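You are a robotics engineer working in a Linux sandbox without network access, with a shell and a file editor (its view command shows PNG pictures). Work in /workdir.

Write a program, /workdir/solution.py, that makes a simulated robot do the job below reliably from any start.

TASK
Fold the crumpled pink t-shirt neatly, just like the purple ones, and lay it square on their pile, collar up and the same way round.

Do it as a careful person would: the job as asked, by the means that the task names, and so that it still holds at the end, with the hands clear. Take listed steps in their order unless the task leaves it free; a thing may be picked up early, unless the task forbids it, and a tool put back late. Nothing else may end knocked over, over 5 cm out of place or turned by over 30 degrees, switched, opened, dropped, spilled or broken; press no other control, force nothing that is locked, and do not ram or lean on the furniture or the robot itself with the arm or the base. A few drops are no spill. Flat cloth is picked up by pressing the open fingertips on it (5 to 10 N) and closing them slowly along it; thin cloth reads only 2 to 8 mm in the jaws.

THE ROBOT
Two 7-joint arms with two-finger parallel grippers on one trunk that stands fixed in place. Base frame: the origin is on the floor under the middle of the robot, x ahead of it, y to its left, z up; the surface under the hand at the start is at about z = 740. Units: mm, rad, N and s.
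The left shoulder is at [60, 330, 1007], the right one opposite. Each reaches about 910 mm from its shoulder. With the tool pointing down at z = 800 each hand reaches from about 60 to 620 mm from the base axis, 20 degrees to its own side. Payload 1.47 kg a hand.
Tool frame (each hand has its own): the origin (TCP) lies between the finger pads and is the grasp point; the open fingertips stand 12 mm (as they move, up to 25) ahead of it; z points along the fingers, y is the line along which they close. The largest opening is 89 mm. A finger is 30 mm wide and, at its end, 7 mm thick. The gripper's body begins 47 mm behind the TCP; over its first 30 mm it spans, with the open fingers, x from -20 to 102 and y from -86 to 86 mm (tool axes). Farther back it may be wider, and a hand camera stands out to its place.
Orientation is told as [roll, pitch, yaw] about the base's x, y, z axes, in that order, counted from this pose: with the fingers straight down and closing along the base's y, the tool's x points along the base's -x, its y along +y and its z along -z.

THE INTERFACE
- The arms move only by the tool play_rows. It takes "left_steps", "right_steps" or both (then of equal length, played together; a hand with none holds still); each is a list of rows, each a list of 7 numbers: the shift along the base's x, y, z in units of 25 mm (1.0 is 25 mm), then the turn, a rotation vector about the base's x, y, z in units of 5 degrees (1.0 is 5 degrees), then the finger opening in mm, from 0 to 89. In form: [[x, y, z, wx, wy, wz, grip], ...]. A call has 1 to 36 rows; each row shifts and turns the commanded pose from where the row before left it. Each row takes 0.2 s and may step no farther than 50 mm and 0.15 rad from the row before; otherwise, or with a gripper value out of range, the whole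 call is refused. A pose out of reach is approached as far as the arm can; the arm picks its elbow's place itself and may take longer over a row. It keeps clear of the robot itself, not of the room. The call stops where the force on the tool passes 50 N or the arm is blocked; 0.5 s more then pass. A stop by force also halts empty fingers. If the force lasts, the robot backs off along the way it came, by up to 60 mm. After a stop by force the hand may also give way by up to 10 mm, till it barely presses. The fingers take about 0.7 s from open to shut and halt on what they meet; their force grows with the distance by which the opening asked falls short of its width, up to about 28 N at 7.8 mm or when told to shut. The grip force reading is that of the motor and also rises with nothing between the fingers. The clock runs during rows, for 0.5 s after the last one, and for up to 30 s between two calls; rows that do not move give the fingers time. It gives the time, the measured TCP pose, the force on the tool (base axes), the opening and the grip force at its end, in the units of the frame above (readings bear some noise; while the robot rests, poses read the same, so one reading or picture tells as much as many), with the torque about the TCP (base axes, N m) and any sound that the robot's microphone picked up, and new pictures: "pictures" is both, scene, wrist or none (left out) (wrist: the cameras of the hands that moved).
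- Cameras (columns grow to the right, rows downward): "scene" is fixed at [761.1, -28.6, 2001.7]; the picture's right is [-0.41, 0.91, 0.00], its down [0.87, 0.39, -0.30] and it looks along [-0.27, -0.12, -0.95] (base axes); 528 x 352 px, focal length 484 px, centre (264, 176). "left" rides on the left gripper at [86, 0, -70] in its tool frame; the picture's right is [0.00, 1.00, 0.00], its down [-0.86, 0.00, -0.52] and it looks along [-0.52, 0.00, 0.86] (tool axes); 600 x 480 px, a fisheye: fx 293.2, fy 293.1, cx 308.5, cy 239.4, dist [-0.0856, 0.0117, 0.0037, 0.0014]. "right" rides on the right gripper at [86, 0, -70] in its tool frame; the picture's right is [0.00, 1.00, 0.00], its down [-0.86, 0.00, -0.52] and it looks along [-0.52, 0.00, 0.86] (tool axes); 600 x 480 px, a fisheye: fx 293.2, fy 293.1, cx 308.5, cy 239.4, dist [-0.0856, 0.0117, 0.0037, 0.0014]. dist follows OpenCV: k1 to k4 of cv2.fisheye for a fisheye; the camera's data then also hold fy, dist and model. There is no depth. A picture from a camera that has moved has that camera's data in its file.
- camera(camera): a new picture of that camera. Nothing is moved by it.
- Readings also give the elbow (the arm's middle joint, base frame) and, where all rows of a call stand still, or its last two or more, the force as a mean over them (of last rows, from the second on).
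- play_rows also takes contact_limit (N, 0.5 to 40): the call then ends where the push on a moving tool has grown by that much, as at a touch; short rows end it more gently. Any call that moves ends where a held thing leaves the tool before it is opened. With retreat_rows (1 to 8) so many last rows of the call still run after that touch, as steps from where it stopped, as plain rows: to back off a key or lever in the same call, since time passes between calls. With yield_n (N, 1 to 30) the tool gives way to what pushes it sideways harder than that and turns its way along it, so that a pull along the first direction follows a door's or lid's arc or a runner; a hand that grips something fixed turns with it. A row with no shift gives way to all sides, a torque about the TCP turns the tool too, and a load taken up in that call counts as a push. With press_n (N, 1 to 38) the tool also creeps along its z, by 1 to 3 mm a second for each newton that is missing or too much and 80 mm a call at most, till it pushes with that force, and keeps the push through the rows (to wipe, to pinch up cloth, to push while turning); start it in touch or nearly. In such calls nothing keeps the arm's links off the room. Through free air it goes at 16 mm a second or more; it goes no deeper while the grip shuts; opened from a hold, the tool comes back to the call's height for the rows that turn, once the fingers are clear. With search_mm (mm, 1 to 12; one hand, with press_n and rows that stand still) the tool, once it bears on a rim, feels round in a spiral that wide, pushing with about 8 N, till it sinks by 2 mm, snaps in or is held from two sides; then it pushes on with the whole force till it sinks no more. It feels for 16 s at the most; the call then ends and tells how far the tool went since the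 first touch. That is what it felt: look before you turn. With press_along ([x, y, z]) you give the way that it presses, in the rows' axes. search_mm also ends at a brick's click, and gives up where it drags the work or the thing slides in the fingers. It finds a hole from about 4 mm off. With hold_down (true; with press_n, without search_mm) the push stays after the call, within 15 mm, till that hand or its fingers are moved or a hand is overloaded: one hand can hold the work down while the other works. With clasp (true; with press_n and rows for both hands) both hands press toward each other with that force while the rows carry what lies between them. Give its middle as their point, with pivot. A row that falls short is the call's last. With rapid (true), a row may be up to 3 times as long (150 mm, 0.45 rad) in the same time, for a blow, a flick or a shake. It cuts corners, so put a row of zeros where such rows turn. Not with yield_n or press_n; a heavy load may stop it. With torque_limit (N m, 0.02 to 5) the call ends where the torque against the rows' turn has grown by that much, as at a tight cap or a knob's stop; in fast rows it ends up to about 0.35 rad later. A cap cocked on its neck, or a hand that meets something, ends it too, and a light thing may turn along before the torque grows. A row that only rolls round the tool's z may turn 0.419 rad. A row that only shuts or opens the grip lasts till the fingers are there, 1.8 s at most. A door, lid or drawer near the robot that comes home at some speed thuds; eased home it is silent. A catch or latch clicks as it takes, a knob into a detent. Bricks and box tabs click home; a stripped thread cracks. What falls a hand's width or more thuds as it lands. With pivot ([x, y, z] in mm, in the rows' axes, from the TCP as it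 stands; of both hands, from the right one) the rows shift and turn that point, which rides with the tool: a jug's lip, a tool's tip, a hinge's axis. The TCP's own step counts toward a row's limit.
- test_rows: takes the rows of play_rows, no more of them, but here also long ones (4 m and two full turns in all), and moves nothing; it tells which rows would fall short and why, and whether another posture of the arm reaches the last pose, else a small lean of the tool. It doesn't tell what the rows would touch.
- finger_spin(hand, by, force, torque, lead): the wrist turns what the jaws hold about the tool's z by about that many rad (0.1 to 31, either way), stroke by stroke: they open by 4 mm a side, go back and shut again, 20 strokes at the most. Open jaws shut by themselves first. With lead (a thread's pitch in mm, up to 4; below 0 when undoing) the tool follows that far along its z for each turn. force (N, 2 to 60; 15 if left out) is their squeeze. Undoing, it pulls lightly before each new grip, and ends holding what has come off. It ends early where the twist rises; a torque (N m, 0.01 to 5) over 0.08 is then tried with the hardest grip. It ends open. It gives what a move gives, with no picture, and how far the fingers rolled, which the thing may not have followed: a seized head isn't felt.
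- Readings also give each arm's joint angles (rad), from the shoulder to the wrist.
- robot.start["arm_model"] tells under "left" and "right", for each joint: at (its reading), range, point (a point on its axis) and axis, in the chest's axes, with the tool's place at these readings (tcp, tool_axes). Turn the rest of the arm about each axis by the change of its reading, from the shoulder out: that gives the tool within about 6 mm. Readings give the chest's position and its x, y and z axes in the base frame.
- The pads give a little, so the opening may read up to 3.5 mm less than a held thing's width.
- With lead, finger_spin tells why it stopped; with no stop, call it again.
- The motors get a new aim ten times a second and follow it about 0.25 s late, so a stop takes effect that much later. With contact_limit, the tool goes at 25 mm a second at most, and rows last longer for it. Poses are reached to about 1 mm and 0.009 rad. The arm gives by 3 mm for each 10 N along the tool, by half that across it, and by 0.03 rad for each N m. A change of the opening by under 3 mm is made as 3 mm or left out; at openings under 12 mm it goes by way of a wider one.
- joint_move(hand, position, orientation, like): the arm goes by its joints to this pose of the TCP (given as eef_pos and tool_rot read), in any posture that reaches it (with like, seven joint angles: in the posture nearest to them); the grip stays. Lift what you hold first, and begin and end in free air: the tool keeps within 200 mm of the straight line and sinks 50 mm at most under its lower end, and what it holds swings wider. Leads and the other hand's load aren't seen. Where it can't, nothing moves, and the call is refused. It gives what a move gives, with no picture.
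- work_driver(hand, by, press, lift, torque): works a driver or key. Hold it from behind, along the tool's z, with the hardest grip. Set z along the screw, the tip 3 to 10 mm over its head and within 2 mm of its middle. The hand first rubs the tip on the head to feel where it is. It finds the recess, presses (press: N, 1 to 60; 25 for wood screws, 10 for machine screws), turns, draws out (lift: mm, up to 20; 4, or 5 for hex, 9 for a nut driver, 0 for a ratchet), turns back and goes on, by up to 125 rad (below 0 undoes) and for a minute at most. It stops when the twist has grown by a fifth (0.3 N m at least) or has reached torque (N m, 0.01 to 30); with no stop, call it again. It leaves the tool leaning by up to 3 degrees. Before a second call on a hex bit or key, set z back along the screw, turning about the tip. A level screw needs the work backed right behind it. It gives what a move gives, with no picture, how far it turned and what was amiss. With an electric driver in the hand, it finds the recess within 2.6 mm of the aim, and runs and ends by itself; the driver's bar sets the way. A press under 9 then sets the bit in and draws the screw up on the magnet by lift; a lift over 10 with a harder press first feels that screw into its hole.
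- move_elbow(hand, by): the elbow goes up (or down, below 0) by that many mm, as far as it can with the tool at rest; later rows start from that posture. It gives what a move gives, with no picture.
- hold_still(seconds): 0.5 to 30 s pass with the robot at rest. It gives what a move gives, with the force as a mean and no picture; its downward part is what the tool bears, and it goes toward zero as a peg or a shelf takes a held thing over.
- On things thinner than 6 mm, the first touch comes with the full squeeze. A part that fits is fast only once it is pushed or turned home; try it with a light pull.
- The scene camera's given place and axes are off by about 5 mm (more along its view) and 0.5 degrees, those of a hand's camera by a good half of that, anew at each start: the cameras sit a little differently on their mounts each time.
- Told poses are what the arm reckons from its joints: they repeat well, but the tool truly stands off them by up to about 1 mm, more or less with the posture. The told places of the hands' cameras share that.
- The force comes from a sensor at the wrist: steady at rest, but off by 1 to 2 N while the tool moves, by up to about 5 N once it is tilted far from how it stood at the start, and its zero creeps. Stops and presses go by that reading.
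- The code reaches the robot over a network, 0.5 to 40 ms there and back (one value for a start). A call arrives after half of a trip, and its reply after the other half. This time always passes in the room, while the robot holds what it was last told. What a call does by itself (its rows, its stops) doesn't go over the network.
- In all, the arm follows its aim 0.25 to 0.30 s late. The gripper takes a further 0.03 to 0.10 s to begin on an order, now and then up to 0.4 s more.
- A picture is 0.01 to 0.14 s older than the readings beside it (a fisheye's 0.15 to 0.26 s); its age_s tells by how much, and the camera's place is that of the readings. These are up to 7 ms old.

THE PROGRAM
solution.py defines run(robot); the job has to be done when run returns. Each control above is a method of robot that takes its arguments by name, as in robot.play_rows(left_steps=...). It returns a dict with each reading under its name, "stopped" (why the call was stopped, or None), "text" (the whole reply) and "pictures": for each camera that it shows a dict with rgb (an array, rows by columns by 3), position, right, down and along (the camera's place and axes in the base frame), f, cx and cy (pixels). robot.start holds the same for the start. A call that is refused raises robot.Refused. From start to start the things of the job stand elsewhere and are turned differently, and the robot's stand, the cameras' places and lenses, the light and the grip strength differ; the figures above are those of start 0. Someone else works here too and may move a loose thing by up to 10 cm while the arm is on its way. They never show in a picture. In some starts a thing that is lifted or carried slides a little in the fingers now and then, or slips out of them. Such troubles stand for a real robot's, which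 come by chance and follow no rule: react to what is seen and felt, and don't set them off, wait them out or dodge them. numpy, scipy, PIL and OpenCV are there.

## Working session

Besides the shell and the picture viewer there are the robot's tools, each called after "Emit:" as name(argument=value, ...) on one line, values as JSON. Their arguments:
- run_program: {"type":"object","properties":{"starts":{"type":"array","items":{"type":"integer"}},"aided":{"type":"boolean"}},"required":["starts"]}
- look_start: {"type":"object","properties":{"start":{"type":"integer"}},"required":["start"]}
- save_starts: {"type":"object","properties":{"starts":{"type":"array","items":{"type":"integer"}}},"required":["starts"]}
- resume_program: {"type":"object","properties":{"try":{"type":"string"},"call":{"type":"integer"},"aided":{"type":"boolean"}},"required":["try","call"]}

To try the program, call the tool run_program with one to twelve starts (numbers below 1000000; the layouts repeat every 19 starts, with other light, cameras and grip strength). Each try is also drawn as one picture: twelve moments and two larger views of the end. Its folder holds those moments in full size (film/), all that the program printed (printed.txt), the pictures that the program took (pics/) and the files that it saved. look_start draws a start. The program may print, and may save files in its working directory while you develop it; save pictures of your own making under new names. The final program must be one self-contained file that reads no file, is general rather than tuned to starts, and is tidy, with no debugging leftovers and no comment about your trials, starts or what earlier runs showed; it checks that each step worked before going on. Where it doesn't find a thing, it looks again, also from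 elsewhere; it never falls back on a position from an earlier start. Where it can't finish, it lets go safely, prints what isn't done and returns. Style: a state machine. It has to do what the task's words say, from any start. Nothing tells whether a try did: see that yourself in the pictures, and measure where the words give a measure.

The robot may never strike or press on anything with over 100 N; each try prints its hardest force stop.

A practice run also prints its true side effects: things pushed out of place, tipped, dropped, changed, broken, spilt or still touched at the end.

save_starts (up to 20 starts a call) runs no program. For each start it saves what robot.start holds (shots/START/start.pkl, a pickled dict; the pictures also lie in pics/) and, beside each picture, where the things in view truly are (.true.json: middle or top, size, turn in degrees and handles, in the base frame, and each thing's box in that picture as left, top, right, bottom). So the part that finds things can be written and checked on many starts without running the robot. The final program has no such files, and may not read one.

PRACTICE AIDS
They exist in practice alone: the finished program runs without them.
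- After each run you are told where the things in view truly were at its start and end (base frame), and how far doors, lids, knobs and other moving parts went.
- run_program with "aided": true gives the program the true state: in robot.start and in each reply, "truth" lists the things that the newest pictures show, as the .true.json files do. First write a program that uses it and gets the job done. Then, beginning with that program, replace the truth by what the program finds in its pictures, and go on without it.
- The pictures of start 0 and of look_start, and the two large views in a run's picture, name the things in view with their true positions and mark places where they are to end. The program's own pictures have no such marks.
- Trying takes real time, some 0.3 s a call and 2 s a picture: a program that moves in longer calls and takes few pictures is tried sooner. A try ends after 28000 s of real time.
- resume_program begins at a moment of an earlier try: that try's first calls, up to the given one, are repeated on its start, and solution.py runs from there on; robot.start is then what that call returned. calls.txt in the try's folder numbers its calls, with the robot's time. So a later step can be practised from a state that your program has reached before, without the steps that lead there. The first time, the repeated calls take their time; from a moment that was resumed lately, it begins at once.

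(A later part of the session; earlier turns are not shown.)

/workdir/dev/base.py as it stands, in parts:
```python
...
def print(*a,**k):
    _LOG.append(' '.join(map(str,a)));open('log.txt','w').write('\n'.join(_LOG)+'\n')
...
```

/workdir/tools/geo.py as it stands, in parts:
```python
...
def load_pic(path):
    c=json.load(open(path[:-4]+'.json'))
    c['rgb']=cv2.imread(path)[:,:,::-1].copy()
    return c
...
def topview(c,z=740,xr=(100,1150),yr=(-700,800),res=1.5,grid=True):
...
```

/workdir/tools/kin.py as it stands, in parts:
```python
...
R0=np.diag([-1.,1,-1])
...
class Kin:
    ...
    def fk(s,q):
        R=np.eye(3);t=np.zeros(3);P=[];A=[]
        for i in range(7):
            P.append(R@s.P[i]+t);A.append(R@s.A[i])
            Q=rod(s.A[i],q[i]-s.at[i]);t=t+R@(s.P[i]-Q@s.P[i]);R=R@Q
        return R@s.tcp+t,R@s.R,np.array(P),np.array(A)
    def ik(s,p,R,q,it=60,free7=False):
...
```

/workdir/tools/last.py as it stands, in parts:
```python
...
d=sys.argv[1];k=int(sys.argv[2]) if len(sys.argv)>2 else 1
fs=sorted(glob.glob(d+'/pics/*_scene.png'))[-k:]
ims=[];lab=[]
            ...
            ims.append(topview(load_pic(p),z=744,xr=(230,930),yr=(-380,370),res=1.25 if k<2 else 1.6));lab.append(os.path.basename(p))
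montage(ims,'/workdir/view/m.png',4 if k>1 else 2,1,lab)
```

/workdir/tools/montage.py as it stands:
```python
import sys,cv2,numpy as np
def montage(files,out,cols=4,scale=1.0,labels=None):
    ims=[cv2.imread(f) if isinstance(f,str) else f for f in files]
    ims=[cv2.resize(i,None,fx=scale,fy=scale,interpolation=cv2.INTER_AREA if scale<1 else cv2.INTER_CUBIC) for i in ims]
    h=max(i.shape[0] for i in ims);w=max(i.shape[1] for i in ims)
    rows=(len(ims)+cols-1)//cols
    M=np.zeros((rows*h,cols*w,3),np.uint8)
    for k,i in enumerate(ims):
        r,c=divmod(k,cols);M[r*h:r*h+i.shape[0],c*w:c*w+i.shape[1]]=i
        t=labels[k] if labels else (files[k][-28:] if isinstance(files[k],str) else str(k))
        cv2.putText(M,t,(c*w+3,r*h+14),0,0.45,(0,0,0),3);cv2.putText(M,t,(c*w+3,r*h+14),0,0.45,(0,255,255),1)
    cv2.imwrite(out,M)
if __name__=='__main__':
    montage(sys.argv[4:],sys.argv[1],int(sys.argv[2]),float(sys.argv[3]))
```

View /workdir/runs/019_start2/film.png

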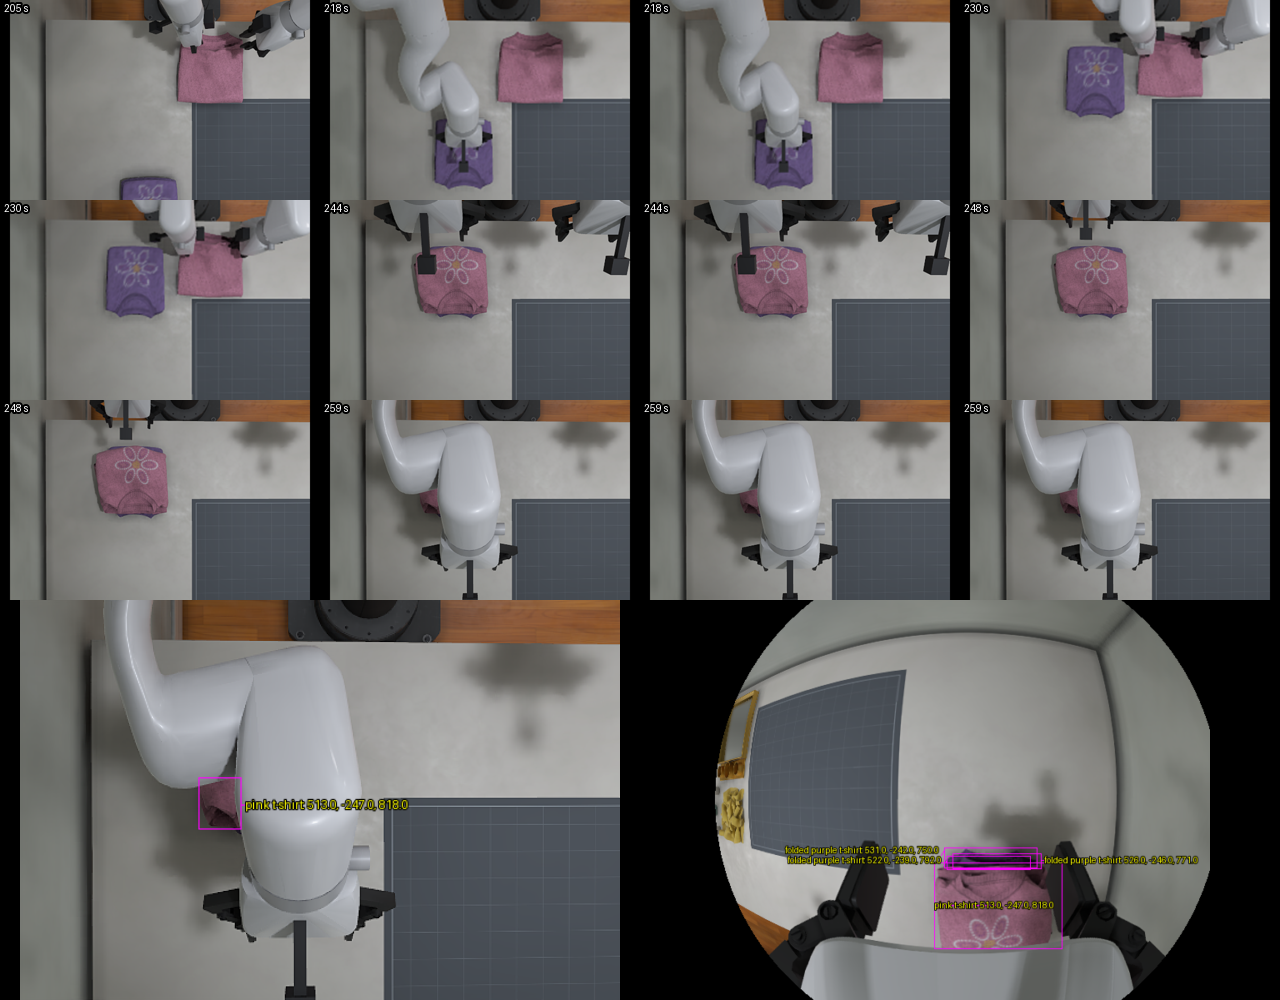

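```bash
cd /workdir; cat tools/fitik.py | head -60; cat > /tmp/q.py <<'EOF'
import sys,pickle; sys.path.insert(0,'/workdir/tools')
from kin import *
np.set_printoptions(precision=2,suppress=True,linewidth=200)
st=pickle.load(open('/workdir/shots/2/start.pkl','rb'))
K=Kin(st,'right');print(K.lim.T)
def rot_of(yaw,t): return (Rot.from_rotvec([t[1],-t[0],0],degrees=True)*Rot.from_euler('z',yaw,degrees=True)).as_matrix()@R0
K.lim[2]=[-0.01,0.01]
for p,yaw,t in [((896,-194,821),180,(56,0)),((828,-200,820),180,(56,0)),((712,-212,820),180,(30,0)),((491,-238,818),180,(15,0)),((378,-242,960),180,(20,0)),((375,-242,920),180,(24,0)),((367,-242,800),180,(35,0)),((367,-242,768),180,(35,0)),((430,-242,768),180,(20,0)),((480,-242,768),180,(25,0)),((390,-71,781),90,(0,15)),((474,-110,781),180,(30,0)),((410,-317,1040),90,(0,12)),((450,-260,1151),180,(12,0)),((713,-198,968),180,(45,0)),((813,-197,767),180,(45,0))]:
    q,e,_=K.ik(np.array(p,float),rot_of(yaw,t),[0.1,0,0,1.9,0,1.2,0],it=200)
    P=K.fk(q)[2];print(p,t,q,round(e,1),'elbow',P[3].round(),'wrist',P[5].round())
q=[0.503,-0.766,-0.182,2.796,-0.358,0.799,0.576];print(K.fk(q)[2].round(),K.fk(q)[3])
EOF
python /tmp/q.py; cat runs/006_start16/log.txt | cut -c1-200 | head -60
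```

```text
import sys; sys.path.insert(0,'/workdir/tools')
from kin import *
np.set_printoptions(precision=2,suppress=True,linewidth=200)
st=pickle.load(open('/workdir/shots/16/start.pkl','rb'))
rec=pickle.load(open('/workdir/runs/006_start16/rec.pkl','rb'))
for h in ('right',):
    k=Kin(st,h);print(k.at)
    for i,(kw,q0,p0,q1,stp,txt) in enumerate(rec[:45]):
        if h+'_steps' not in kw: continue
        q=np.array(q0[h]);p,R,_,_=k.fk(q)
        for r in kw[h+'_steps']:
            for j in range(2):
                p=p+np.array(r[:3])*12.5;R=Rot.from_rotvec(np.array(r[3:6])*2.5,degrees=True).as_matrix()@R
                q,e,a=k.ik(p,R,q)
        print(i+1,len(kw[h+'_steps']),np.array(q1[h]),'minnorm diff',np.array(q1[h])-q)
print(np.array([r[3]['left'] for r in rec[9:24]]))
[[-3.05 -2.02 -3.05 -0.05 -3.05 -1.66 -3.05]
 [ 3.05  2.06  3.05  3.16  3.05  3.11  3.05]]
(896, -194, 821) (56, 0) [ 0.42  1.12 -0.01  1.22  0.33 -0.11  0.08] 181.5 elbow [ 321. -213. 1088.] wrist [596. -92. 904.]
(828, -200, 820) (56, 0) [ 0.32  1.01 -0.01  1.44  0.8  -0.36 -0.58] 0.2 elbow [ 322. -243. 1118.] wrist [ 588. -158.  905.]
(712, -212, 820) (30, 0) [ 0.17  0.59 -0.01  1.88 -0.45  0.17  0.59] 0.2 elbow [ 263. -296. 1222.] wrist [ 534. -254. 1002.]
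(491, -238, 818) (15, 0) [ 0.2   0.05  0.01  2.57 -0.2   0.27  0.4 ] 0.1 elbow [ 127. -316. 1297.] wrist [ 359. -267. 1038.]
(378, -242, 960) (20, 0) [ 0.32 -0.75  0.01  2.8  -0.15  0.77  0.41] 0.2 elbow [ -94. -380. 1257.] wrist [ 228. -273. 1168.]
(375, -242, 920) (24, 0) [ 0.31 -0.75  0.01  2.95 -0.23  0.55  0.5 ] 0.1 elbow [ -93. -379. 1258.] wrist [ 214. -278. 1118.]
(367, -242, 800) (35, 0) [ 0.71  0.    0.01  3.12  0.73 -0.6  -0.02] 0.2 elbow [ 100. -295. 1300.] wrist [ 163. -241.  959.]
(367, -242, 768) (35, 0) [ 0.62  0.25  0.01  3.1   0.5  -0.79  0.17] 0.2 elbow [ 160. -259. 1278.] wrist [ 164. -255.  927.]
(430, -242, 768) (20, 0) [ 0.06  0.12 -0.01  2.67 -1.41  0.01  1.45] 0.2 elbow [ 147. -326. 1292.] wrist [ 337. -317.  997.]
(480, -242, 768) (25, 0) [ 0.06  0.24 -0.01  2.47 -1.8   0.02  1.84] 0.2 elbow [ 181. -324. 1279.] wrist [ 394. -315. 1000.]
(390, -71, 781) (0, 15) [0.63 0.14 0.01 2.53 0.61 0.37 1.65] 0.1 elbow [ 136. -274. 1289.] wrist [ 314. -141. 1018.]
(474, -110, 781) (30, 0) [ 0.44  0.25  0.01  2.41 -1.58  0.22  1.97] 0.0 elbow [ 172. -277. 1278.] wrist [ 376. -180. 1010.]
(410, -317, 1040) (0, 12) [-0.09 -0.43 -0.01  2.26  0.21  1.34  1.43] 0.2 elbow [ -15. -324. 1295.] wrist [ 335. -357. 1284.]
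(450, -260, 1151) (12, 0) [ 0.19 -0.42  0.01  1.98 -0.04  1.38  0.2 ] 0.2 elbow [  -9. -343. 1296.] wrist [ 326. -275. 1377.]
(713, -198, 968) (45, 0) [ 0.17  0.31 -0.01  1.95 -0.83  0.15  0.94] 0.2 elbow [ 198. -308. 1270.] wrist [ 507. -259. 1111.]
(813, -197, 767) (45, 0) [ 0.46  0.98 -0.01  1.55  0.58 -0.13 -0.21] 151.5 elbow [ 304. -210. 1128.] wrist [540. -96. 893.]
[[  60. -330. 1007.]
 [  60. -330. 1007.]
 [-118. -428. 1218.]
 [ -81. -418. 1254.]
 [ 233. -285. 1169.]
 [ 233. -285. 1169.]
 [ 327. -245. 1100.]] [[ 0.    0.    1.  ]
 [-0.48  0.88  0.  ]
 [-0.61 -0.33  0.72]
 [-0.36  0.92  0.13]
 [ 0.81  0.38 -0.45]
 [-0.5   0.85 -0.19]
 [ 0.35 -0.01 -0.94]]
#1 t=1.8 rows=6 dt=1.8 real=1  L [500, 199, 1050, 0, 0, 0] z1050.2 F[-0.3, -0.2, 0.1] w88.8 e[90, 319, 1303] R [521, -200, 1050, 0, 0, 0] z1050.1 F[-0.3, -0.9, 0.6] w88.8 e[102, -150, 1241]
#2 t=3.2 rows=4 dt=1.4 real=1  L [500, 201, 1050, 30, 0, 0] z1049.8 F[0.4, -0.3, 0.2] w88.8 e[90, 319, 1303] R [520, -200, 1050, 30, 0, 0] z1049.6 F[0.1, 0.0, 0.2] w88.8 e[95, -176, 1259]
#3 t=4.6 rows=4 dt=1.4 real=1  L [500, 200, 1050, 60, 0, 0] z1049.8 F[0.3, 0.1, 0.1] w88.8 e[90, 319, 1303] R [519, -199, 1050, 60, 0, 0] z1050.4 F[0.0, 0.0, 0.0] w88.8 e[93, -207, 1276]
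#4 t=6.0 rows=4 dt=1.4 real=1  L [500, 200, 1050, 90, 0, 0] z1049.8 F[0.0, -0.2, -0.1] w88.8 e[89, 319, 1303] R [520, -201, 1049, 90, 0, 0] z1049.3 F[0.1, 0.0, -0.2] w88.8 e[95, -240, 1288]
#5 t=7.4 rows=4 dt=1.4 real=1  L [500, 200, 1050, 120, 0, 0] z1050.2 F[0.0, 0.1, -0.1] w88.8 e[90, 318, 1303] R [520, -200, 1051, 120, 0, 0] z1050.6 F[0.3, -0.4, 0.1] w88.8 e[99, -276, 1297]
#6 t=8.9 rows=4 dt=1.5 real=1  L [500, 200, 1050, 150, 0, 0] z1050.4 F[0.3, -0.1, 0.0] w88.8 e[90, 318, 1303] R [520, -200, 1050, 150, 0, 0] z1050.2 F[0.1, -0.2, -0.1] w88.8 e[104, -301, 1300]
#7 t=10.3 rows=4 dt=1.4 real=1  L [500, 200, 1050, 180, 0, 0] z1049.5 F[0.0, -0.2, 0.0] w88.8 e[89, 318, 1303] R [520, -200, 1050, 180, 0, 0] z1050.2 F[-0.3, -0.3, 0.0] w88.8 e[107, -310, 1300]
#8 t=11.8 rows=5 dt=1.5 real=1  L [500, 200, 1049, 180, 0, 0] z1049.4 F[0.0, -0.1, 0.1] w88.8 e[89, 318, 1303] R [520, -200, 1050, 180, 0, 0] z1050.1 F[-0.1, 0.0, 0.0] w88.8 e[107, -310, 1300]
#9 t=13.4 rows=5 dt=1.6 real=1  L [500, 200, 1049, 180, 0, 0] z1049.4 F[0.0, -0.1, 0.1] w88.8 e[89, 318, 1303] R [520, -200, 1050, 180, 0, 0] z1050.1 F[-0.1, 0.0, 0.1] w88.8 e[107, -310, 1300]
#10 t=15.0 rows=5 dt=1.6 real=1  L [500, 200, 1049, 180, 0, 0] z1049.4 F[0.1, -0.1, 0.0] w88.8 e[89, 318, 1303] R [520, -200, 1050, 180, 0, 0] z1050.1 F[0.0, -0.1, 0.1] w88.8 e[107, -310, 1300]
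#11 t=17.7 rows=11 dt=2.7 real=2  L [578, 168, 937, 95, 20, -6] z936.8 F[0.2, 0.1, 0.1] w88.8 e[127, 312, 1296] R [655, -200, 1054, 198, 23, 5] z1054.2 F[0.3, 0.1, 0.1] w88.8 e[172, -380, 1278]
#12 t=19.7 rows=5 dt=2.0 real=2  L [628, 140, 1077, 96, 17, -6] z1076.7 F[0.0, 0.1, -0.1] w88.8 e[156, 305, 1288] R [450, -226, 1022, 167, 11, 3] z1022.5 F[0.1, -0.1, -0.2] w88.8 e[-19, -193, 1259]
#13 t=22.4 rows=10 dt=2.7 real=2  L [408, 153, 1043, 173, 14, -7] z1043.1 F[0.2, 0.1, 0.0] w88.8 e[-48, 331, 1285] R [508, -240, 1096, 217, 16, 3] z1096.1 F[-0.1, -0.3, 0.0] w88.8 e[18, -244, 1289]
#14 t=24.9 rows=6 dt=2.5 real=2  L [593, 178, 954, 195, 13, -4] z953.8 F[0.0, -0.1, 0.1] w88.8 e[151, 315, 1290] R [486, -189, 1082, 259, 8, 3] z1081.8 F[-0.2, -0.1, 0.0] w88.8 e[30, -270, 1297]
#15 t=29.5 rows=16 dt=4.6 real=3  L [560, 172, 1030, 140, 9, -3] z1029.6 F[0.0, 0.0, 0.2] w88.8 e[117, 314, 1299] R [650, -162, 1035, 138, 20, 6] z1035.0 F[-0.1, 0.0, -0.1] w88.8 e[180, -352, 1278]
#16 t=31.8 rows=5 dt=2.3 real=1  L [620, 164, 1080, 102, 8, -2] z1080.5 F[0.0, 0.0, 0.1] w88.8 e[185, 313, 1277] R [442, -185, 1066, 163, 2, 0] z1065.8 F[0.2, -0.1, 0.0] w88.8 e[14, -252, 1291]
#17 t=35.0 rows=9 dt=3.2 real=2  L [514, 158, 944, 170, 7, -3] z944.1 F[0.0, 0.0, -0.1] w88.8 e[103, 312, 1301] R [588, -160, 1090, 179, 2, 1] z1089.8 F[-0.1, -0.1, 0.0] w88.8 e[198, -346, 1270]
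#18 t=37.7 rows=10 dt=2.7 real=2  L [576, 233, 1006, 233, 12, -2] z1005.9 F[0.1, 0.0, 0.0] w88.8 e[114, 320, 1300] R [519, -203, 1099, 259, 11, 3] z1098.7 F[0.2, 0.3, -0.3] w88.8 e[49, -263, 1297]
#19 t=41.5 rows=16 dt=3.8 real=3  L [612, 190, 1020, 206, 10, -3] z1019.8 F[0.1, 0.3, -0.3] w88.8 e[161, 317, 1287] R [606, -209, 1089, 138, 17, 4] z1089.1 F[-0.2, 0.2, 0.1] w88.8 e[109, -250, 1290]
#20 t=44.8 rows=14 dt=3.3 real=2  L [659, 237, 934, 222, 24, -4] z933.7 F[-0.2, 0.1, 0.4] w88.8 e[179, 325, 1280] R [668, -155, 1095, 251, 19, 6] z1095.2 F[-0.4, 0.3, 0.1] w88.8 e[169, -234, 1267]
#21 t=48.4 rows=15 dt=3.6 real=3  L [534, 164, 1066, 220, 6, -2] z1065.5 F[0.0, 0.4, 0.2] w88.8 e[104, 313, 1301] R [551, -184, 1087, 132, 18, 5] z1087.3 F[-0.3, 0.0, -0.4] w88.8 e[94, -387, 1297]
#22 t=52.4 rows=17 dt=4.0 real=2  L [572, 144, 1052, 92, 18, -7] z1052.1 F[0.1, 0.2, 0.2] w88.8 e[100, 313, 1301] R [545, -234, 941, 239, 2, 0] z940.9 F[0.0, 0.0, 0.1] w88.8 e[165, -421, 1270]
#23 t=55.5 rows=13 dt=3.1 real=2  L [496, 182, 1094, 170, 6, -2] z1093.9 F[0.1, 0.1, 0.0] w88.8 e[63, 315, 1304] R [467, -230, 968, 141, 7, 2] z968.5 F[0.0, -0.3, -0.1] w88.8 e[64, -424, 1289]
#24 t=59.1 rows=15 dt=3.6 real=2  L [564, 196, 1068, 173, 7, -2] z1067.9 F[0.0, -0.1, 0.0] w88.8 e[124, 316, 1297] R [515, -222, 1036, 258, 9, 2] z1036.0 F[0.0, -0.1, 0.0] w88.8 e[125, -472, 1260]
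JM 1.6999999999999957 t: 60.8
left_eef_pos: [563.9, 196.2, 1068.1]
left_tool_rot: [0.016, 0.119, 3.023]
left_contact_force: [-0.1, -0.1, 0.2]
left_wrist_torque: [0.0, 0.01, 0.0]
left_grip_width: 88.8
left_grip_force: 0.1
left_joint angles: [-0.007, 0.045, 0.274, 1.731, -0.014, 1.246, 0.15]
left_elbow: [124.1, 316.0, 1296.9]
right_eef_pos: [520.2, -200.1, 1000.5]
right_tool_rot: [0.002, 0.004, 3.135]
right_contact_force: [-0.5, -0.1, -0.4]
right_wrist_torque: [0.01, -0.07, 0.01]
right_grip_width: 88.8
right_grip_force: 0.1
right_joint angles: [-1.379, -0.227, 1.553, 1.932, 0.239, 1.22, 0.098]
right_elbow: [99.0, -255.9, 1293.1]
chest position: [-0.1, -0.1, 1007.1]
chest axes: [[1.0, 0.0, 0.0001], [0.0, 1.0, 0.0001], [-0.0001, -0.0001, 1.0]]
#25 t=62.0 rows=2 dt=1.2 real=1  R [519, -200, 929, 180, 0, 0] z929.2 F[0.1, -0.1, 0.3] w88.8 e[111, -236, 1285]
#26 t=63.3 rows=4 dt=1.3 real=1  R [521, -199, 1100, 180, 0, 0] z1100.3 F[0.0, 0.4, 0.0] w88.8 e[102, -271, 1296]
#27 t=64.9 rows=5 dt=1.6 real=1  R [380, -201, 950, 180, 0, 0] z949.5 F[-0.2, -0.1, -0.4] w88.8 e[-43, -188, 1247]
#28 t=66.8 rows=7 dt=1.9 real=2  R [650, -100, 951, 180, 0, 0] z951.0 F[-0.4, 0.0, -0.1] w88.8 e[228, -161, 1186]
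#29 t=68.6 rows=5 dt=1.8 real=1  R [450, -129, 949, 180, 0, 0] z948.8 F[-0.1, 0.9, 0.4] w88.8 e[45, -226, 1285]
#30 t=69.7 rows=3 dt=1.1 real=1  R [520, -200, 1002, 180, 0, 0] z1001.5 F[0.0, 0.0, 0.2] w88.8 e[103, -276, 1297]
#31 t=71.9 rows=8 dt=2.2 real=1  R [520, -202, 1000, 120, 0, 0] z999.7 F[-0.1, -0.1, 0.1] w88.8 e[94, -204, 1275]
#32 t=75.5 rows=15 dt=3.6 real=3  R [520, -199, 999, 240, 0, 0] z999.0 F[-0.1, 0.1, -0.1] w88.8 e[109, -303, 1299]
#33 t=77.6 rows=8 dt=2.1 real=1  R [520, -200, 1000, 180, 0, 0] z1000.3 F[-0.3, -0.3, 0.0] w88.8 e[105, -283, 1298]
JM 3.200000000000003 t: 80.8
left_eef_pos: [564.1, 195.9, 1067.8]
left_tool_rot: [0.016, 0.119, 3.023]
left_contact_force: [0.3, 0.1, 0.0]
left_wrist_torque: [-0.04, 0.04, 0.0]
left_grip_width: 88.8
left_grip_force: 0.1
left_joint angles: [-0.007, 0.045, 0.274, 1.731, -0.014, 1.246, 0.15]
```

```bash
cd /workdir; cat dev/e3.py dev/e7.py | cut -c1-260; for r in 004_start0 004_start1 004_start2 005_start2 010_start2; do echo $r; cut -c1-200 runs/$r/log.txt | head -24; done 2>/dev/null | head -90
```

```text
def run(robot):
    g=Rig(robot)
    g.go(left=[P('left',(600,190,1200),187,35,tdir=0)],right=[P('right',(600,-190,1200),273,35,tdir=0)],pictures='both')
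    for y in (196,202):
        g.go(left=[XYZ((600,y,1200))],right=[XYZ((600,-y,1200))],still=2)
    g.go(left=[P('left',(700,196,1180),187,35,tdir=0),P('left',(620,196,1030),187,20,tdir=0),P('left',(480,196,870),187,0),XYZ((310,196,775))],
         right=[P('right',(700,-196,1180),273,35,tdir=0),P('right',(620,-196,1030),273,20,tdir=0),P('right',(480,-196,870),273,0),XYZ((310,-196,775))],pictures='both')
    g.go(left=[g.rel('left',(0,0,1),40,3),g.rel('left',(0,0,100),60),P('left',(600,130,1120),180,20,89,tdir=0)],right=[g.rel('right',(0,0,1),40,3),g.rel('right',(0,0,100),60),P('right',(600,-130,1120),180,20,89,tdir=0)],pictures='both',still=2)
    g.go(left=[P('left',(500,330,1120),180,20,89,tdir=0)],right=[P('right',(540,0,1000),180,20,89,tdir=0)],pictures='both',still=2)
    g.go(right=[P('right',(380,0,900),180,20,89,tdir=0)],pictures='wrist',still=2)
def run(robot):
    g=Rig(robot)
    upright(g,'right',(520,-150,1000))
    hem,u,v,H,S,N=geom(g)
    dl=unit(v-u);dr=unit(-v-u)
    pinch2(g,pair(H[0]-20*dl,H[1]-20*dr,ang(dl)+90,ang(dr)+90),op=44,pictures='wrist')
    relay(g,(735,30),180,400)
    release(g)
    hem,u,v,H,S,N=geom(g)
    a=N-u*32+v*120;b=N-u*32-v*120
    pinch2(g,pair(a,b,ang(u*0.87+v*0.5),ang(u*0.87-v*0.5),230,130),op=40,pictures='wrist')
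    relay(g,(380,30),0,375)
    release(g)
    geom(g)
004_start0
004_start1
004_start2
005_start2
#1 t=50.4 rows=5 dt=1.6 real=13  L [600, 189, 1200, 187, 35, 0] z1199.8 F[0.5, -0.3, -0.3] w4.8 e[69, 315, 1304] R [600, -190, 1201, 273, 35, 0] z1200.8 F[0.4, 0.6, -1.3] w5.7 e[85, -359, 1302]
    T [[674, 198, 909], [633, -93, 869], [613, -205, 1181], [610, 188, 1174]] neck [610.0, 44.0, 1104.0] open 0.17 top 1209.0
#2 t=51.5 rows=3 dt=1.1 real=8  L [599, 196, 1199, 187, 35, 0] z1199.4 F[0.4, -0.4, -0.2] w4.8 e[66, 316, 1304] R [600, -196, 1200, 273, 35, 0] z1199.6 F[0.0, 0.9, -1.2] w5.7 e[84, -363, 1302]
#3 t=52.6 rows=3 dt=1.1 real=7  L [601, 202, 1200, 187, 35, 0] z1200.4 F[0.2, -0.9, -0.3] w4.8 e[66, 316, 1304] R [600, -201, 1200, 273, 35, 0] z1199.5 F[0.1, 1.4, -1.3] w5.7 e[83, -365, 1302]
#4 t=56.6 rows=17 dt=4.0 real=28  L [310, 196, 775, 187, 0, 0] z775.4 F[0.1, -0.3, 0.8] w4.8 e[49, 312, 1304] R [310, -196, 776, 273, 0, 0] z775.5 F[0.1, 0.6, -0.2] w5.7 e[76, -365, 1302]
    T [[616, 182, 752], [620, -125, 742], [308, -212, 754], [303, 195, 748]] neck [372.0, 30.0, 741.0] open 0.7 top 776.0
#5 t=59.8 rows=20 dt=3.2 real=14 stopped in row 7 (right hand): the arm was blocked (forearm on something outside); the commanded pose is now the measured one L [309, 196, 846, 187, 0, 0] z845.8 F[0.1
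    ! the right forearm leant on something, up to 29 N
    T [[616, 182, 752], [620, -125, 742], [307, -198, 711], [304, 197, 741]] neck [371.0, 29.0, 741.0] open 0.71 top 779.0
#6 t=63.2 rows=14 dt=3.4 real=5  L [500, 330, 1120, 180, 20, 0] z1120.3 F[0.1, 0.0, 0.0] w88.8 e[-6, 325, 1297] R [541, 0, 1000, 180, 20, 0] z999.6 F[0.0, 0.1, -0.6] w88.8 e[123, -248, 1286]
    T [[616, 182, 752], [620, -125, 742], [307, -198, 711], [304, 197, 741]] neck [371.0, 29.0, 741.0] open 0.71 top 779.0
#7 t=65.0 rows=6 dt=1.8 real=2  R [379, 0, 900, 180, 20, 0] z900.1 F[0.1, 0.2, -0.6] w88.8 e[91, -313, 1303]
    T [[616, 182, 752], [620, -125, 742], [307, -198, 711], [304, 197, 741]] neck [371.0, 29.0, 741.0] open 0.71 top 779.0
010_start2
JM right [0.155, 0.063, 0.225, 1.874, -0.017, 1.21, 0.391]
#1 t=70.3 rows=7 dt=1.9 real=6  L [650, 150, 1100, 180, 12, 0] z1099.7 F[0.2, 0.0, 0.0] w88.8 e[204, 298, 1266] R [611, -150, 1100, 180, 12, 0] z1100.1 F[0.0, 0.1, -0.5] w88.8 e[164, -302, 1285]
    T [[616, 182, 752], [620, -125, 742], [307, -198, 711], [304, 197, 741]] neck [371.0, 29.0, 741.0] open 0.71 top 779.0
#2 t=72.7 rows=8 dt=2.4 real=7  L [603, 169, 772, 225, 0, 0] z772.1 F[0.0, 0.0, 0.0] w32.1 e[261, 287, 1222] R [607, -112, 772, 135, 0, 0] z772.2 F[-0.1, 0.1, 0.0] w31.5 e[267, -261, 1209]
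#3 t=78.8 rows=4 dt=6.1 real=65  L [605, 168, 766, 225, 1, 0] z766.4 F[0.8, -0.5, 5.5] w3.6 e[263, 285, 1220] R [608, -111, 768, 135, 0, 0] z768.2 F[-0.4, 0.4, 6.0] w4.5 e[269, -261, 1207]
    T [[621, 184, 751], [624, -123, 741], [304, -200, 717], [306, 199, 743]] neck [372.0, 28.0, 741.0] open 0.69 top 779.0
#4 t=82.3 rows=15 dt=3.5 real=29  L [286, -38, 1181, 262, -1, 0] z1180.8 F[0.3, -0.2, -0.2] w3.6 e[65, 301, 1303] R [459, -261, 1182, 172, 0, 0] z1181.5 F[-0.2, 0.8, -0.2] w2.4 e[62, -327, 1305]
  stretch D 282 T 0.55
#5 t=83.5 rows=3 dt=1.2 real=9  L [282, -33, 1181, 262, -1, -1] z1180.8 F[1.0, -0.8, -0.3] w3.6 e[59, 304, 1304] R [463, -266, 1181, 172, 0, 0] z1181.0 F[-0.7, 1.3, -0.2] w2.4 e[65, -327, 1305]
  stretch D 294 T 1.35
#6 t=84.8 rows=3 dt=1.3 real=11  L [278, -28, 1181, 262, -1, 0] z1180.7 F[2.3, -2.1, -0.3] w3.6 e[52, 308, 1304] R [468, -271, 1182, 172, 0, 0] z1181.5 F[-2.0, 2.8, -0.1] w2.4 e[70, -327, 1304]
  stretch D 308 T 3.25
#7 t=89.2 rows=19 dt=4.4 real=39  L [608, 223, 773, 262, 0, 0] z772.6 F[1.4, -1.7, 0.0] w3.6 e[257, 300, 1228] R [794, -13, 772, 173, 26, 11] z772.0 F[-1.7, 1.8, 0.5] w2.4 e[329, -225, 1080]
    T [[611, 245, 757], [819, -2, 755], [590, -205, 741], [365, 67, 751]] neck [403.0, -145.0, 742.0] open 0.89 top 773.0
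#8 t=91.7 rows=6 dt=2.5 real=13  L [608, 225, 882, 262, 0, 0] z882.4 F[0.2, 0.3, 0.1] w30.3 e[214, 306, 1261] R [794, -15, 881, 172, 26, 11] z880.6 F[-0.5, 0.1, -0.5] w30.0 e[312, -232, 1131]
#9 t=95.6 rows=13 dt=3.9 real=8  L [649, 150, 1100, 180, 12, 0] z1099.9 F[0.1, 0.4, 0.2] w88.8 e[204, 298, 1265] R [610, -150, 1100, 180, 12, 0] z1099.8 F[0.0, 0.1, -0.3] w88.8 e[162, -298, 1285]
    T [[630, 234, 750], [822, -10, 742], [590, -205, 741], [368, 68, 751]] neck [403.0, -144.0, 742.0] open 0.91 top 773.0
```

View /workdir/runs/005_start2/film.png

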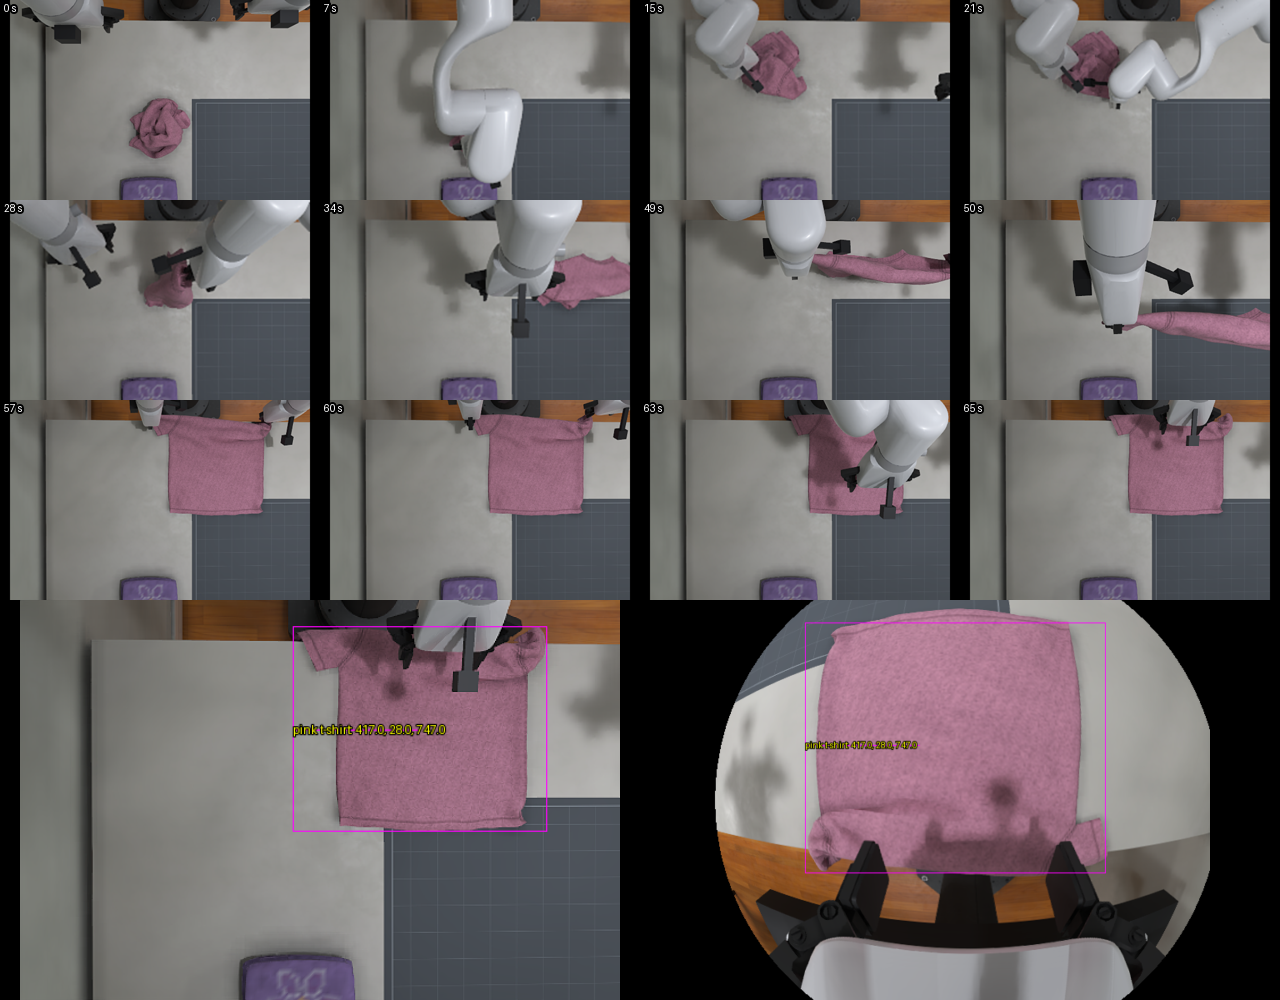

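```bash
mkdir -p /workdir/src; cd /workdir; cat > src/a_head.py <<'EOF'
"""Fold the crumpled pink t-shirt and lay it on the pile of purple ones.

The shirt is hung up by its lowest corner until two far corners are known, spread by
the shoulders, and folded face down: both sides in, then the hem up to the collar.
The pile stands beyond the left arm's reach, so it is drawn near, the package is turned
over onto it with both hands, and the pile is pushed back to where it stood.

Lengths are in mm and angles in degrees, in the robot's base frame.
"""
import re
from dataclasses import dataclass

import cv2
import numpy as np
from scipy.ndimage import map_coordinates
from scipy.optimize import least_squares
from scipy.spatial.transform import Rotation

HANDS = ("left", "right")
SIDE = {"left": 1, "right": -1}
TABLE = 740.0
PILE_TOP = TABLE + 62
UP = np.array([0.0, 0.0, 1.0])


class Trouble(Exception):
    """A step did not work out."""


def unit(vector):
    vector = np.asarray(vector, float)
    return vector / (np.linalg.norm(vector) + 1e-12)


def heading(angle):
    return np.array([np.cos(np.radians(angle)), np.sin(np.radians(angle))])


def bearing(vector):
    return float(np.degrees(np.arctan2(vector[1], vector[0])))


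def wrap(angle):
    return (angle + 180) % 360 - 180


def at(point, z):
    return np.array([point[0], point[1], z], float)


EOF
cat > src/b_vision.py <<'EOF'
# ---------------------------------------------------------------- seeing

CELL = 2.0
FAR, LEFT = 1200.0, 700.0
GRID_Y, GRID_X = np.meshgrid(np.arange(LEFT, -LEFT, -CELL), np.arange(FAR, 100, -CELL))
FINGER_ROW = 288  # a hand camera sees its own fingers from this row down


def project(camera, points):
    """Pixels at which a hand camera (a fisheye) sees points of the base frame."""
    offset = points - np.asarray(camera["position"], float)
    x, y, z = (offset @ np.asarray(camera[axis]) for axis in ("right", "down", "along"))
    radius = np.hypot(x, y) + 1e-9
    angle = np.arctan2(radius, z)
    bent = angle * (1 + sum(k * angle ** (2 * i + 2) for i, k in enumerate(camera["dist"])))
    return (camera["cx"] + camera["f"] * bent * x / radius,
            camera["cy"] + camera["fy"] * bent * y / radius)


def colour_classes(rgb):
    """Label a picture's pixels by their colour relative to the table top's."""
    image = cv2.GaussianBlur(rgb.astype(np.float32), (0, 0), 0.8) + 2
    red = np.log(image[..., 0] / image[..., 1])
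    blue = np.log(image[..., 2] / image[..., 1])
    light = image.mean(2)
    table = ((light > np.percentile(light, 55)) & (image.max(2) < 250)
             & (abs(red) < 0.2) & (blue > -0.3) & (blue < 0.1))
    red, blue = red - np.median(red[table]), blue - np.median(blue[table])
    light = light / np.median(light[table])
    seen = np.zeros(light.shape, bool)
    seen[:FINGER_ROW] = light[:FINGER_ROW] > 0.1
    return {"seen": seen,
            "pink": seen & (red > 0.19) & (blue > 0.03) & (blue < 0.9 * red),
            "purple": seen & (blue > 0.22) & (red > 0.03) & (blue > 1.3 * red),
            "yellow": seen & (red > 0.1) & (blue < -0.12),
            "table": seen & (abs(red) < 0.12) & (abs(blue) < 0.12) & (light > 0.4)}


def cells(points):
    """Grid rows and columns of points on the table."""
    points = np.asarray(points, float)
    return (FAR - points[..., 0]) / CELL, (LEFT - points[..., 1]) / CELL


def signed_distance(mask):
    """Distance to a mask's border, below zero inside it."""
    inside = cv2.distanceTransform(mask.astype(np.uint8), cv2.DIST_L2, cv2.DIST_MASK_PRECISE)
    outside = cv2.distanceTransform((~mask).astype(np.uint8), cv2.DIST_L2, cv2.DIST_MASK_PRECISE)
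    return CELL * np.where(mask, 0.5 - inside, outside - 0.5)


class Patch:
    """The silhouette of one thing, seen from above."""

    def __init__(self, contour):
        self.mask = cv2.drawContours(np.zeros(GRID_X.shape, np.uint8), [contour], -1, 1, -1) > 0
        self.points = np.c_[GRID_X[self.mask], GRID_Y[self.mask]]
        self.outline = np.array([FAR, LEFT]) - CELL * contour[:, 0, ::-1]
        self.centre = self.points.mean(0)
        self.area = len(self.points) * CELL ** 2
        self.field = signed_distance(self.mask)

    def distance(self, points):
        return map_coordinates(self.field, cells(np.atleast_2d(points)), order=1, mode="nearest")

    def rim(self, start, direction):
        """Where the way from an inner point along a direction leaves the silhouette."""
        way = start + np.arange(400.0)[:, None] * direction
        outside = self.distance(way) > 0
        if outside[0]:
            raise Trouble("the cloth is not where it should be")
        return way[np.argmax(outside)]

    def tip(self, origin):
        """The point farthest from the origin, and the way in which the cloth points there."""
        tip = self.outline[np.argmax(np.linalg.norm(self.outline - origin, axis=1))]
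        near = self.points[np.linalg.norm(self.points - tip, axis=1) < 55]
        return tip, unit(tip - near.mean(0))


class View:
    """The pictures of one look, mapped onto level planes."""

    def __init__(self, cameras):
        self.cameras = [(camera, colour_classes(camera["rgb"])) for camera in cameras]

    def share(self, colour, z):
        """For each grid cell, the share of the cameras that see this colour there."""
        plane = np.dstack([GRID_X, GRID_Y, np.full_like(GRID_X, z)])
        votes = voters = 0
        for camera, classes in self.cameras:
            u, v = (pixels.astype(np.float32) for pixels in project(camera, plane))
            votes += cv2.remap(classes[colour].astype(np.float32), u, v, cv2.INTER_LINEAR)
            voters += cv2.remap(classes["seen"].astype(np.float32), u, v, cv2.INTER_LINEAR)
        return cv2.GaussianBlur(votes / np.maximum(voters, 1), (0, 0), 1.2)

    def patch(self, colour, z):
        """The largest silhouette of a colour, or None."""
        mask = (self.share(colour, z) > 0.5).astype(np.uint8)
        contours = cv2.findContours(mask, cv2.RETR_EXTERNAL, cv2.CHAIN_APPROX_NONE)[0]
        largest = max(contours, key=cv2.contourArea, default=None)
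        if largest is None or cv2.contourArea(largest) * CELL ** 2 < 5000:
            return None
        return Patch(largest)

    def flower(self, patch, z):
        """The yellow middle of the print within a silhouette, or None."""
        yellow = self.share("yellow", z) * (patch.field < -10)
        if (yellow > 0.3).sum() * CELL ** 2 < 60:
            return None
        return np.array([(GRID_X * yellow).sum(), (GRID_Y * yellow).sum()]) / yellow.sum()

    def table_edge(self):
        """The x of the table's near edge."""
        band = (GRID_Y[0] > -50) & (GRID_Y[0] < 300)
        on_table = self.share("table", TABLE)[:, band].mean(1) > 0.5
        return float(GRID_X[on_table, 0].min(initial=FAR))


EOF
cat > src/c_model.py <<'EOF'
# ---------------------------------------------------------------- the shirt's shape

# The flat shirt in its own axes: u from the hem to the collar, v across.
HEM = np.array([0.0, 155.0])
ARMPIT = np.array([248.0, 157.0])
SLEEVE = np.array([313.0, 244.0])
SHOULDER = np.array([385.0, 138.0])
NECK = np.array([427.0, 51.0])
FLOWER = np.array([270.0, 0.0])
MIDDLE = np.array([215.0, 0.0])
MIRROR = np.array([1.0, -1.0])
HALF = np.array([HEM, ARMPIT, (237, 186), SLEEVE, SHOULDER, NECK, (418, 25)])
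PATTERN = np.vstack([HALF, HALF[::-1] * MIRROR])
PATTERN_OFFSET = np.array([400.0, 0.0])


def pattern_patch():
    rows, columns = cells(PATTERN + PATTERN_OFFSET)
    corners = np.round(np.c_[columns, rows]).astype(np.int32)
    mask = cv2.fillPoly(np.zeros(GRID_X.shape, np.uint8), [corners], 1)
    return Patch(cv2.findContours(mask, cv2.RETR_EXTERNAL, cv2.CHAIN_APPROX_NONE)[0][0])


FLAT = pattern_patch()
FLAT_OUTLINE = FLAT.outline[::8] - PATTERN_OFFSET


def turned(points, angle):
    cos, sin = heading(angle)
    return points @ np.array([[cos, sin], [-sin, cos]])


def spaced(outline, count):
    return outline[np.linspace(0, len(outline), count, endpoint=False).astype(int)]


@dataclass
class Shape:
    """The shirt lying flat but for one straight crease."""
    x: float
    y: float
    angle: float          # the way from the hem to the collar
    crease_angle: float   # the crease's normal, in the shirt's axes
    crease_offset: float  # its distance from the shirt's middle; what lies beyond is folded back
    misfit: float = np.inf

    def beyond(self, own):
        return (own - MIDDLE) @ heading(self.crease_angle) - self.crease_offset

    def across(self, own):
        """The mirror image of points in the crease."""
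        return own - 2 * self.beyond(own)[..., None] * heading(self.crease_angle)

    def place(self, own):
        """Where points of the shirt lie on the table."""
        own = np.asarray(own, float)
        own = np.where((self.beyond(own) > 0)[..., None], self.across(own), own)
        return turned(own - MIDDLE, self.angle) + (self.x, self.y)

    def distance(self, points):
        """Signed distance of points on the table from the shape's silhouette."""
        own = turned(points - (self.x, self.y), -self.angle) + MIDDLE
        layers = FLAT.distance(np.vstack([own, self.across(own)]) + PATTERN_OFFSET)
        return np.maximum(self.beyond(own), layers.reshape(2, -1).min(0))

    def errors(self, patch, outline):
        overhang = np.maximum(patch.distance(self.place(FLAT_OUTLINE)), 0)
        return np.r_[self.distance(outline), overhang]

    def alone(self, own):
        """Whether the other side of the crease stays clear of this point of the shirt."""
        own = np.asarray(own, float)
        return FLAT.distance(self.across(own) + PATTERN_OFFSET)[0] > 25


def misfit_of(errors):
    return float(np.mean(np.minimum(abs(errors), 30)))


def fit_shape(patch):
    """The Shape that best explains a silhouette."""
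    outline = spaced(patch.outline, 110)
    inner = FLAT.points[::37] - PATTERN_OFFSET
    creases = [(angle, offset) for angle in range(0, 360, 15) for offset in range(10, 200, 30)]
    guesses = []
    for crease in creases + [(0, 400)]:
        shape = Shape(0, 0, 0, *crease)
        covered = FLAT.distance(shape.across(inner) + PATTERN_OFFSET) < 0
        centre = shape.place(inner[~(covered & (shape.beyond(inner) > 0))]).mean(0)
        for angle in range(0, 360, 12):
            start = (*(patch.centre - turned(centre, angle)), angle, *crease)
            guesses.append((np.mean(abs(Shape(*start).distance(outline[::3]))), start))
    starts = [start for _, start in sorted(guesses)[:24]]
    starts.append(min(guess for guess in guesses if guess[1][4] == 400)[1])
    shapes = []
    for start in starts:
        result = least_squares(lambda values: Shape(*values).errors(patch, outline), start,
                               loss="cauchy", f_scale=6, max_nfev=25)
        shapes.append(Shape(*result.x, misfit_of(result.fun)))
    return min(shapes, key=lambda shape: shape.misfit)


EOF
cat > /tmp/t1.py <<'EOF'
import sys,glob,time; sys.path.insert(0,'/workdir/tools')
import geo
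from montage import montage
exec(''.join(open('/workdir/src/'+f).read() for f in('a_head.py','b_vision.py','c_model.py')))
ims=[];lab=[]
for r in sorted(glob.glob('/workdir/runs/01[0-2]_start2')):
    for f in sorted(glob.glob(r+'/pics/*_scene.png')):
        try: cams=[geo.load_pic(f.replace('scene',h)) for h in HANDS]
        except Exception: continue
        if min(c['position'][2] for c in cams)<1150 or cams[0]['right'][1]>-0.95: continue
        t=time.time();v=View(cams);p=v.patch('pink',745)
        if p is None: continue
        s=fit_shape(p);print(f[-30:],round(time.time()-t,1),np.round([s.x,s.y,s.angle,s.crease_angle,s.crease_offset,s.misfit],1),v.table_edge(),v.flower(p,745))
        im=geo.topview(cams[0],z=744,xr=(230,930),yr=(-380,370),res=1.8)
        px=lambda q:np.c_[(370-q[:,1])/1.8,(930-q[:,0])/1.8].astype(np.int32)
        cv2.polylines(im,[px(p.outline)],True,(255,255,255),1);cv2.polylines(im,[px(s.place(FLAT.outline-PATTERN_OFFSET))],True,(0,255,0),1)
        ims.append(im);lab.append(f[-30:]+' %.1f'%s.misfit)
montage(ims,'/workdir/view/m.png',4,1,lab)
EOF
python /tmp/t1.py
```

```text
/010_start2/pics/035_scene.png 0.8 [ 6.504e+02  3.030e+01  1.508e+02  1.958e+02 -6.000e-01  8.100e+00] 636.0 None
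/010_start2/pics/045_scene.png 0.7 [551.1 -18.  217.2 324.  113.7   2.7] 426.0 None
/011_start2/pics/047_scene.png 0.7 [551.3 -18.  217.2 323.8 113.6   2.7] 426.0 None
/011_start2/pics/048_scene.png 0.7 [551.6 -15.7 216.6 262.7 175.6   3.9] 314.0 None
/011_start2/pics/059_scene.png 0.7 [538.  -26.  217.8 354.4 142.6   3.7] 314.0 None
/011_start2/pics/065_scene.png 0.7 [536.4 -22.1 218.7 271.5  54.2   7.6] 314.0 None
/011_start2/pics/070_scene.png 0.8 [ 633.4 -123.2  227.9   57.5    7.8   11.2] 314.0 None
/012_start2/pics/048_scene.png 0.7 [551.4 -18.1 217.3 323.8 113.9   2.7] 426.0 None
/012_start2/pics/049_scene.png 0.8 [551.9 -14.4 216.3 263.  173.9   4. ] 314.0 None
/012_start2/pics/061_scene.png 0.7 [551.3  12.1 177.6 174.5 207.7   2.4] 314.0 None
/012_start2/pics/069_scene.png 0.7 [556.8   9.8 179.1 259.7 186.3   1.8] 314.0 None
```

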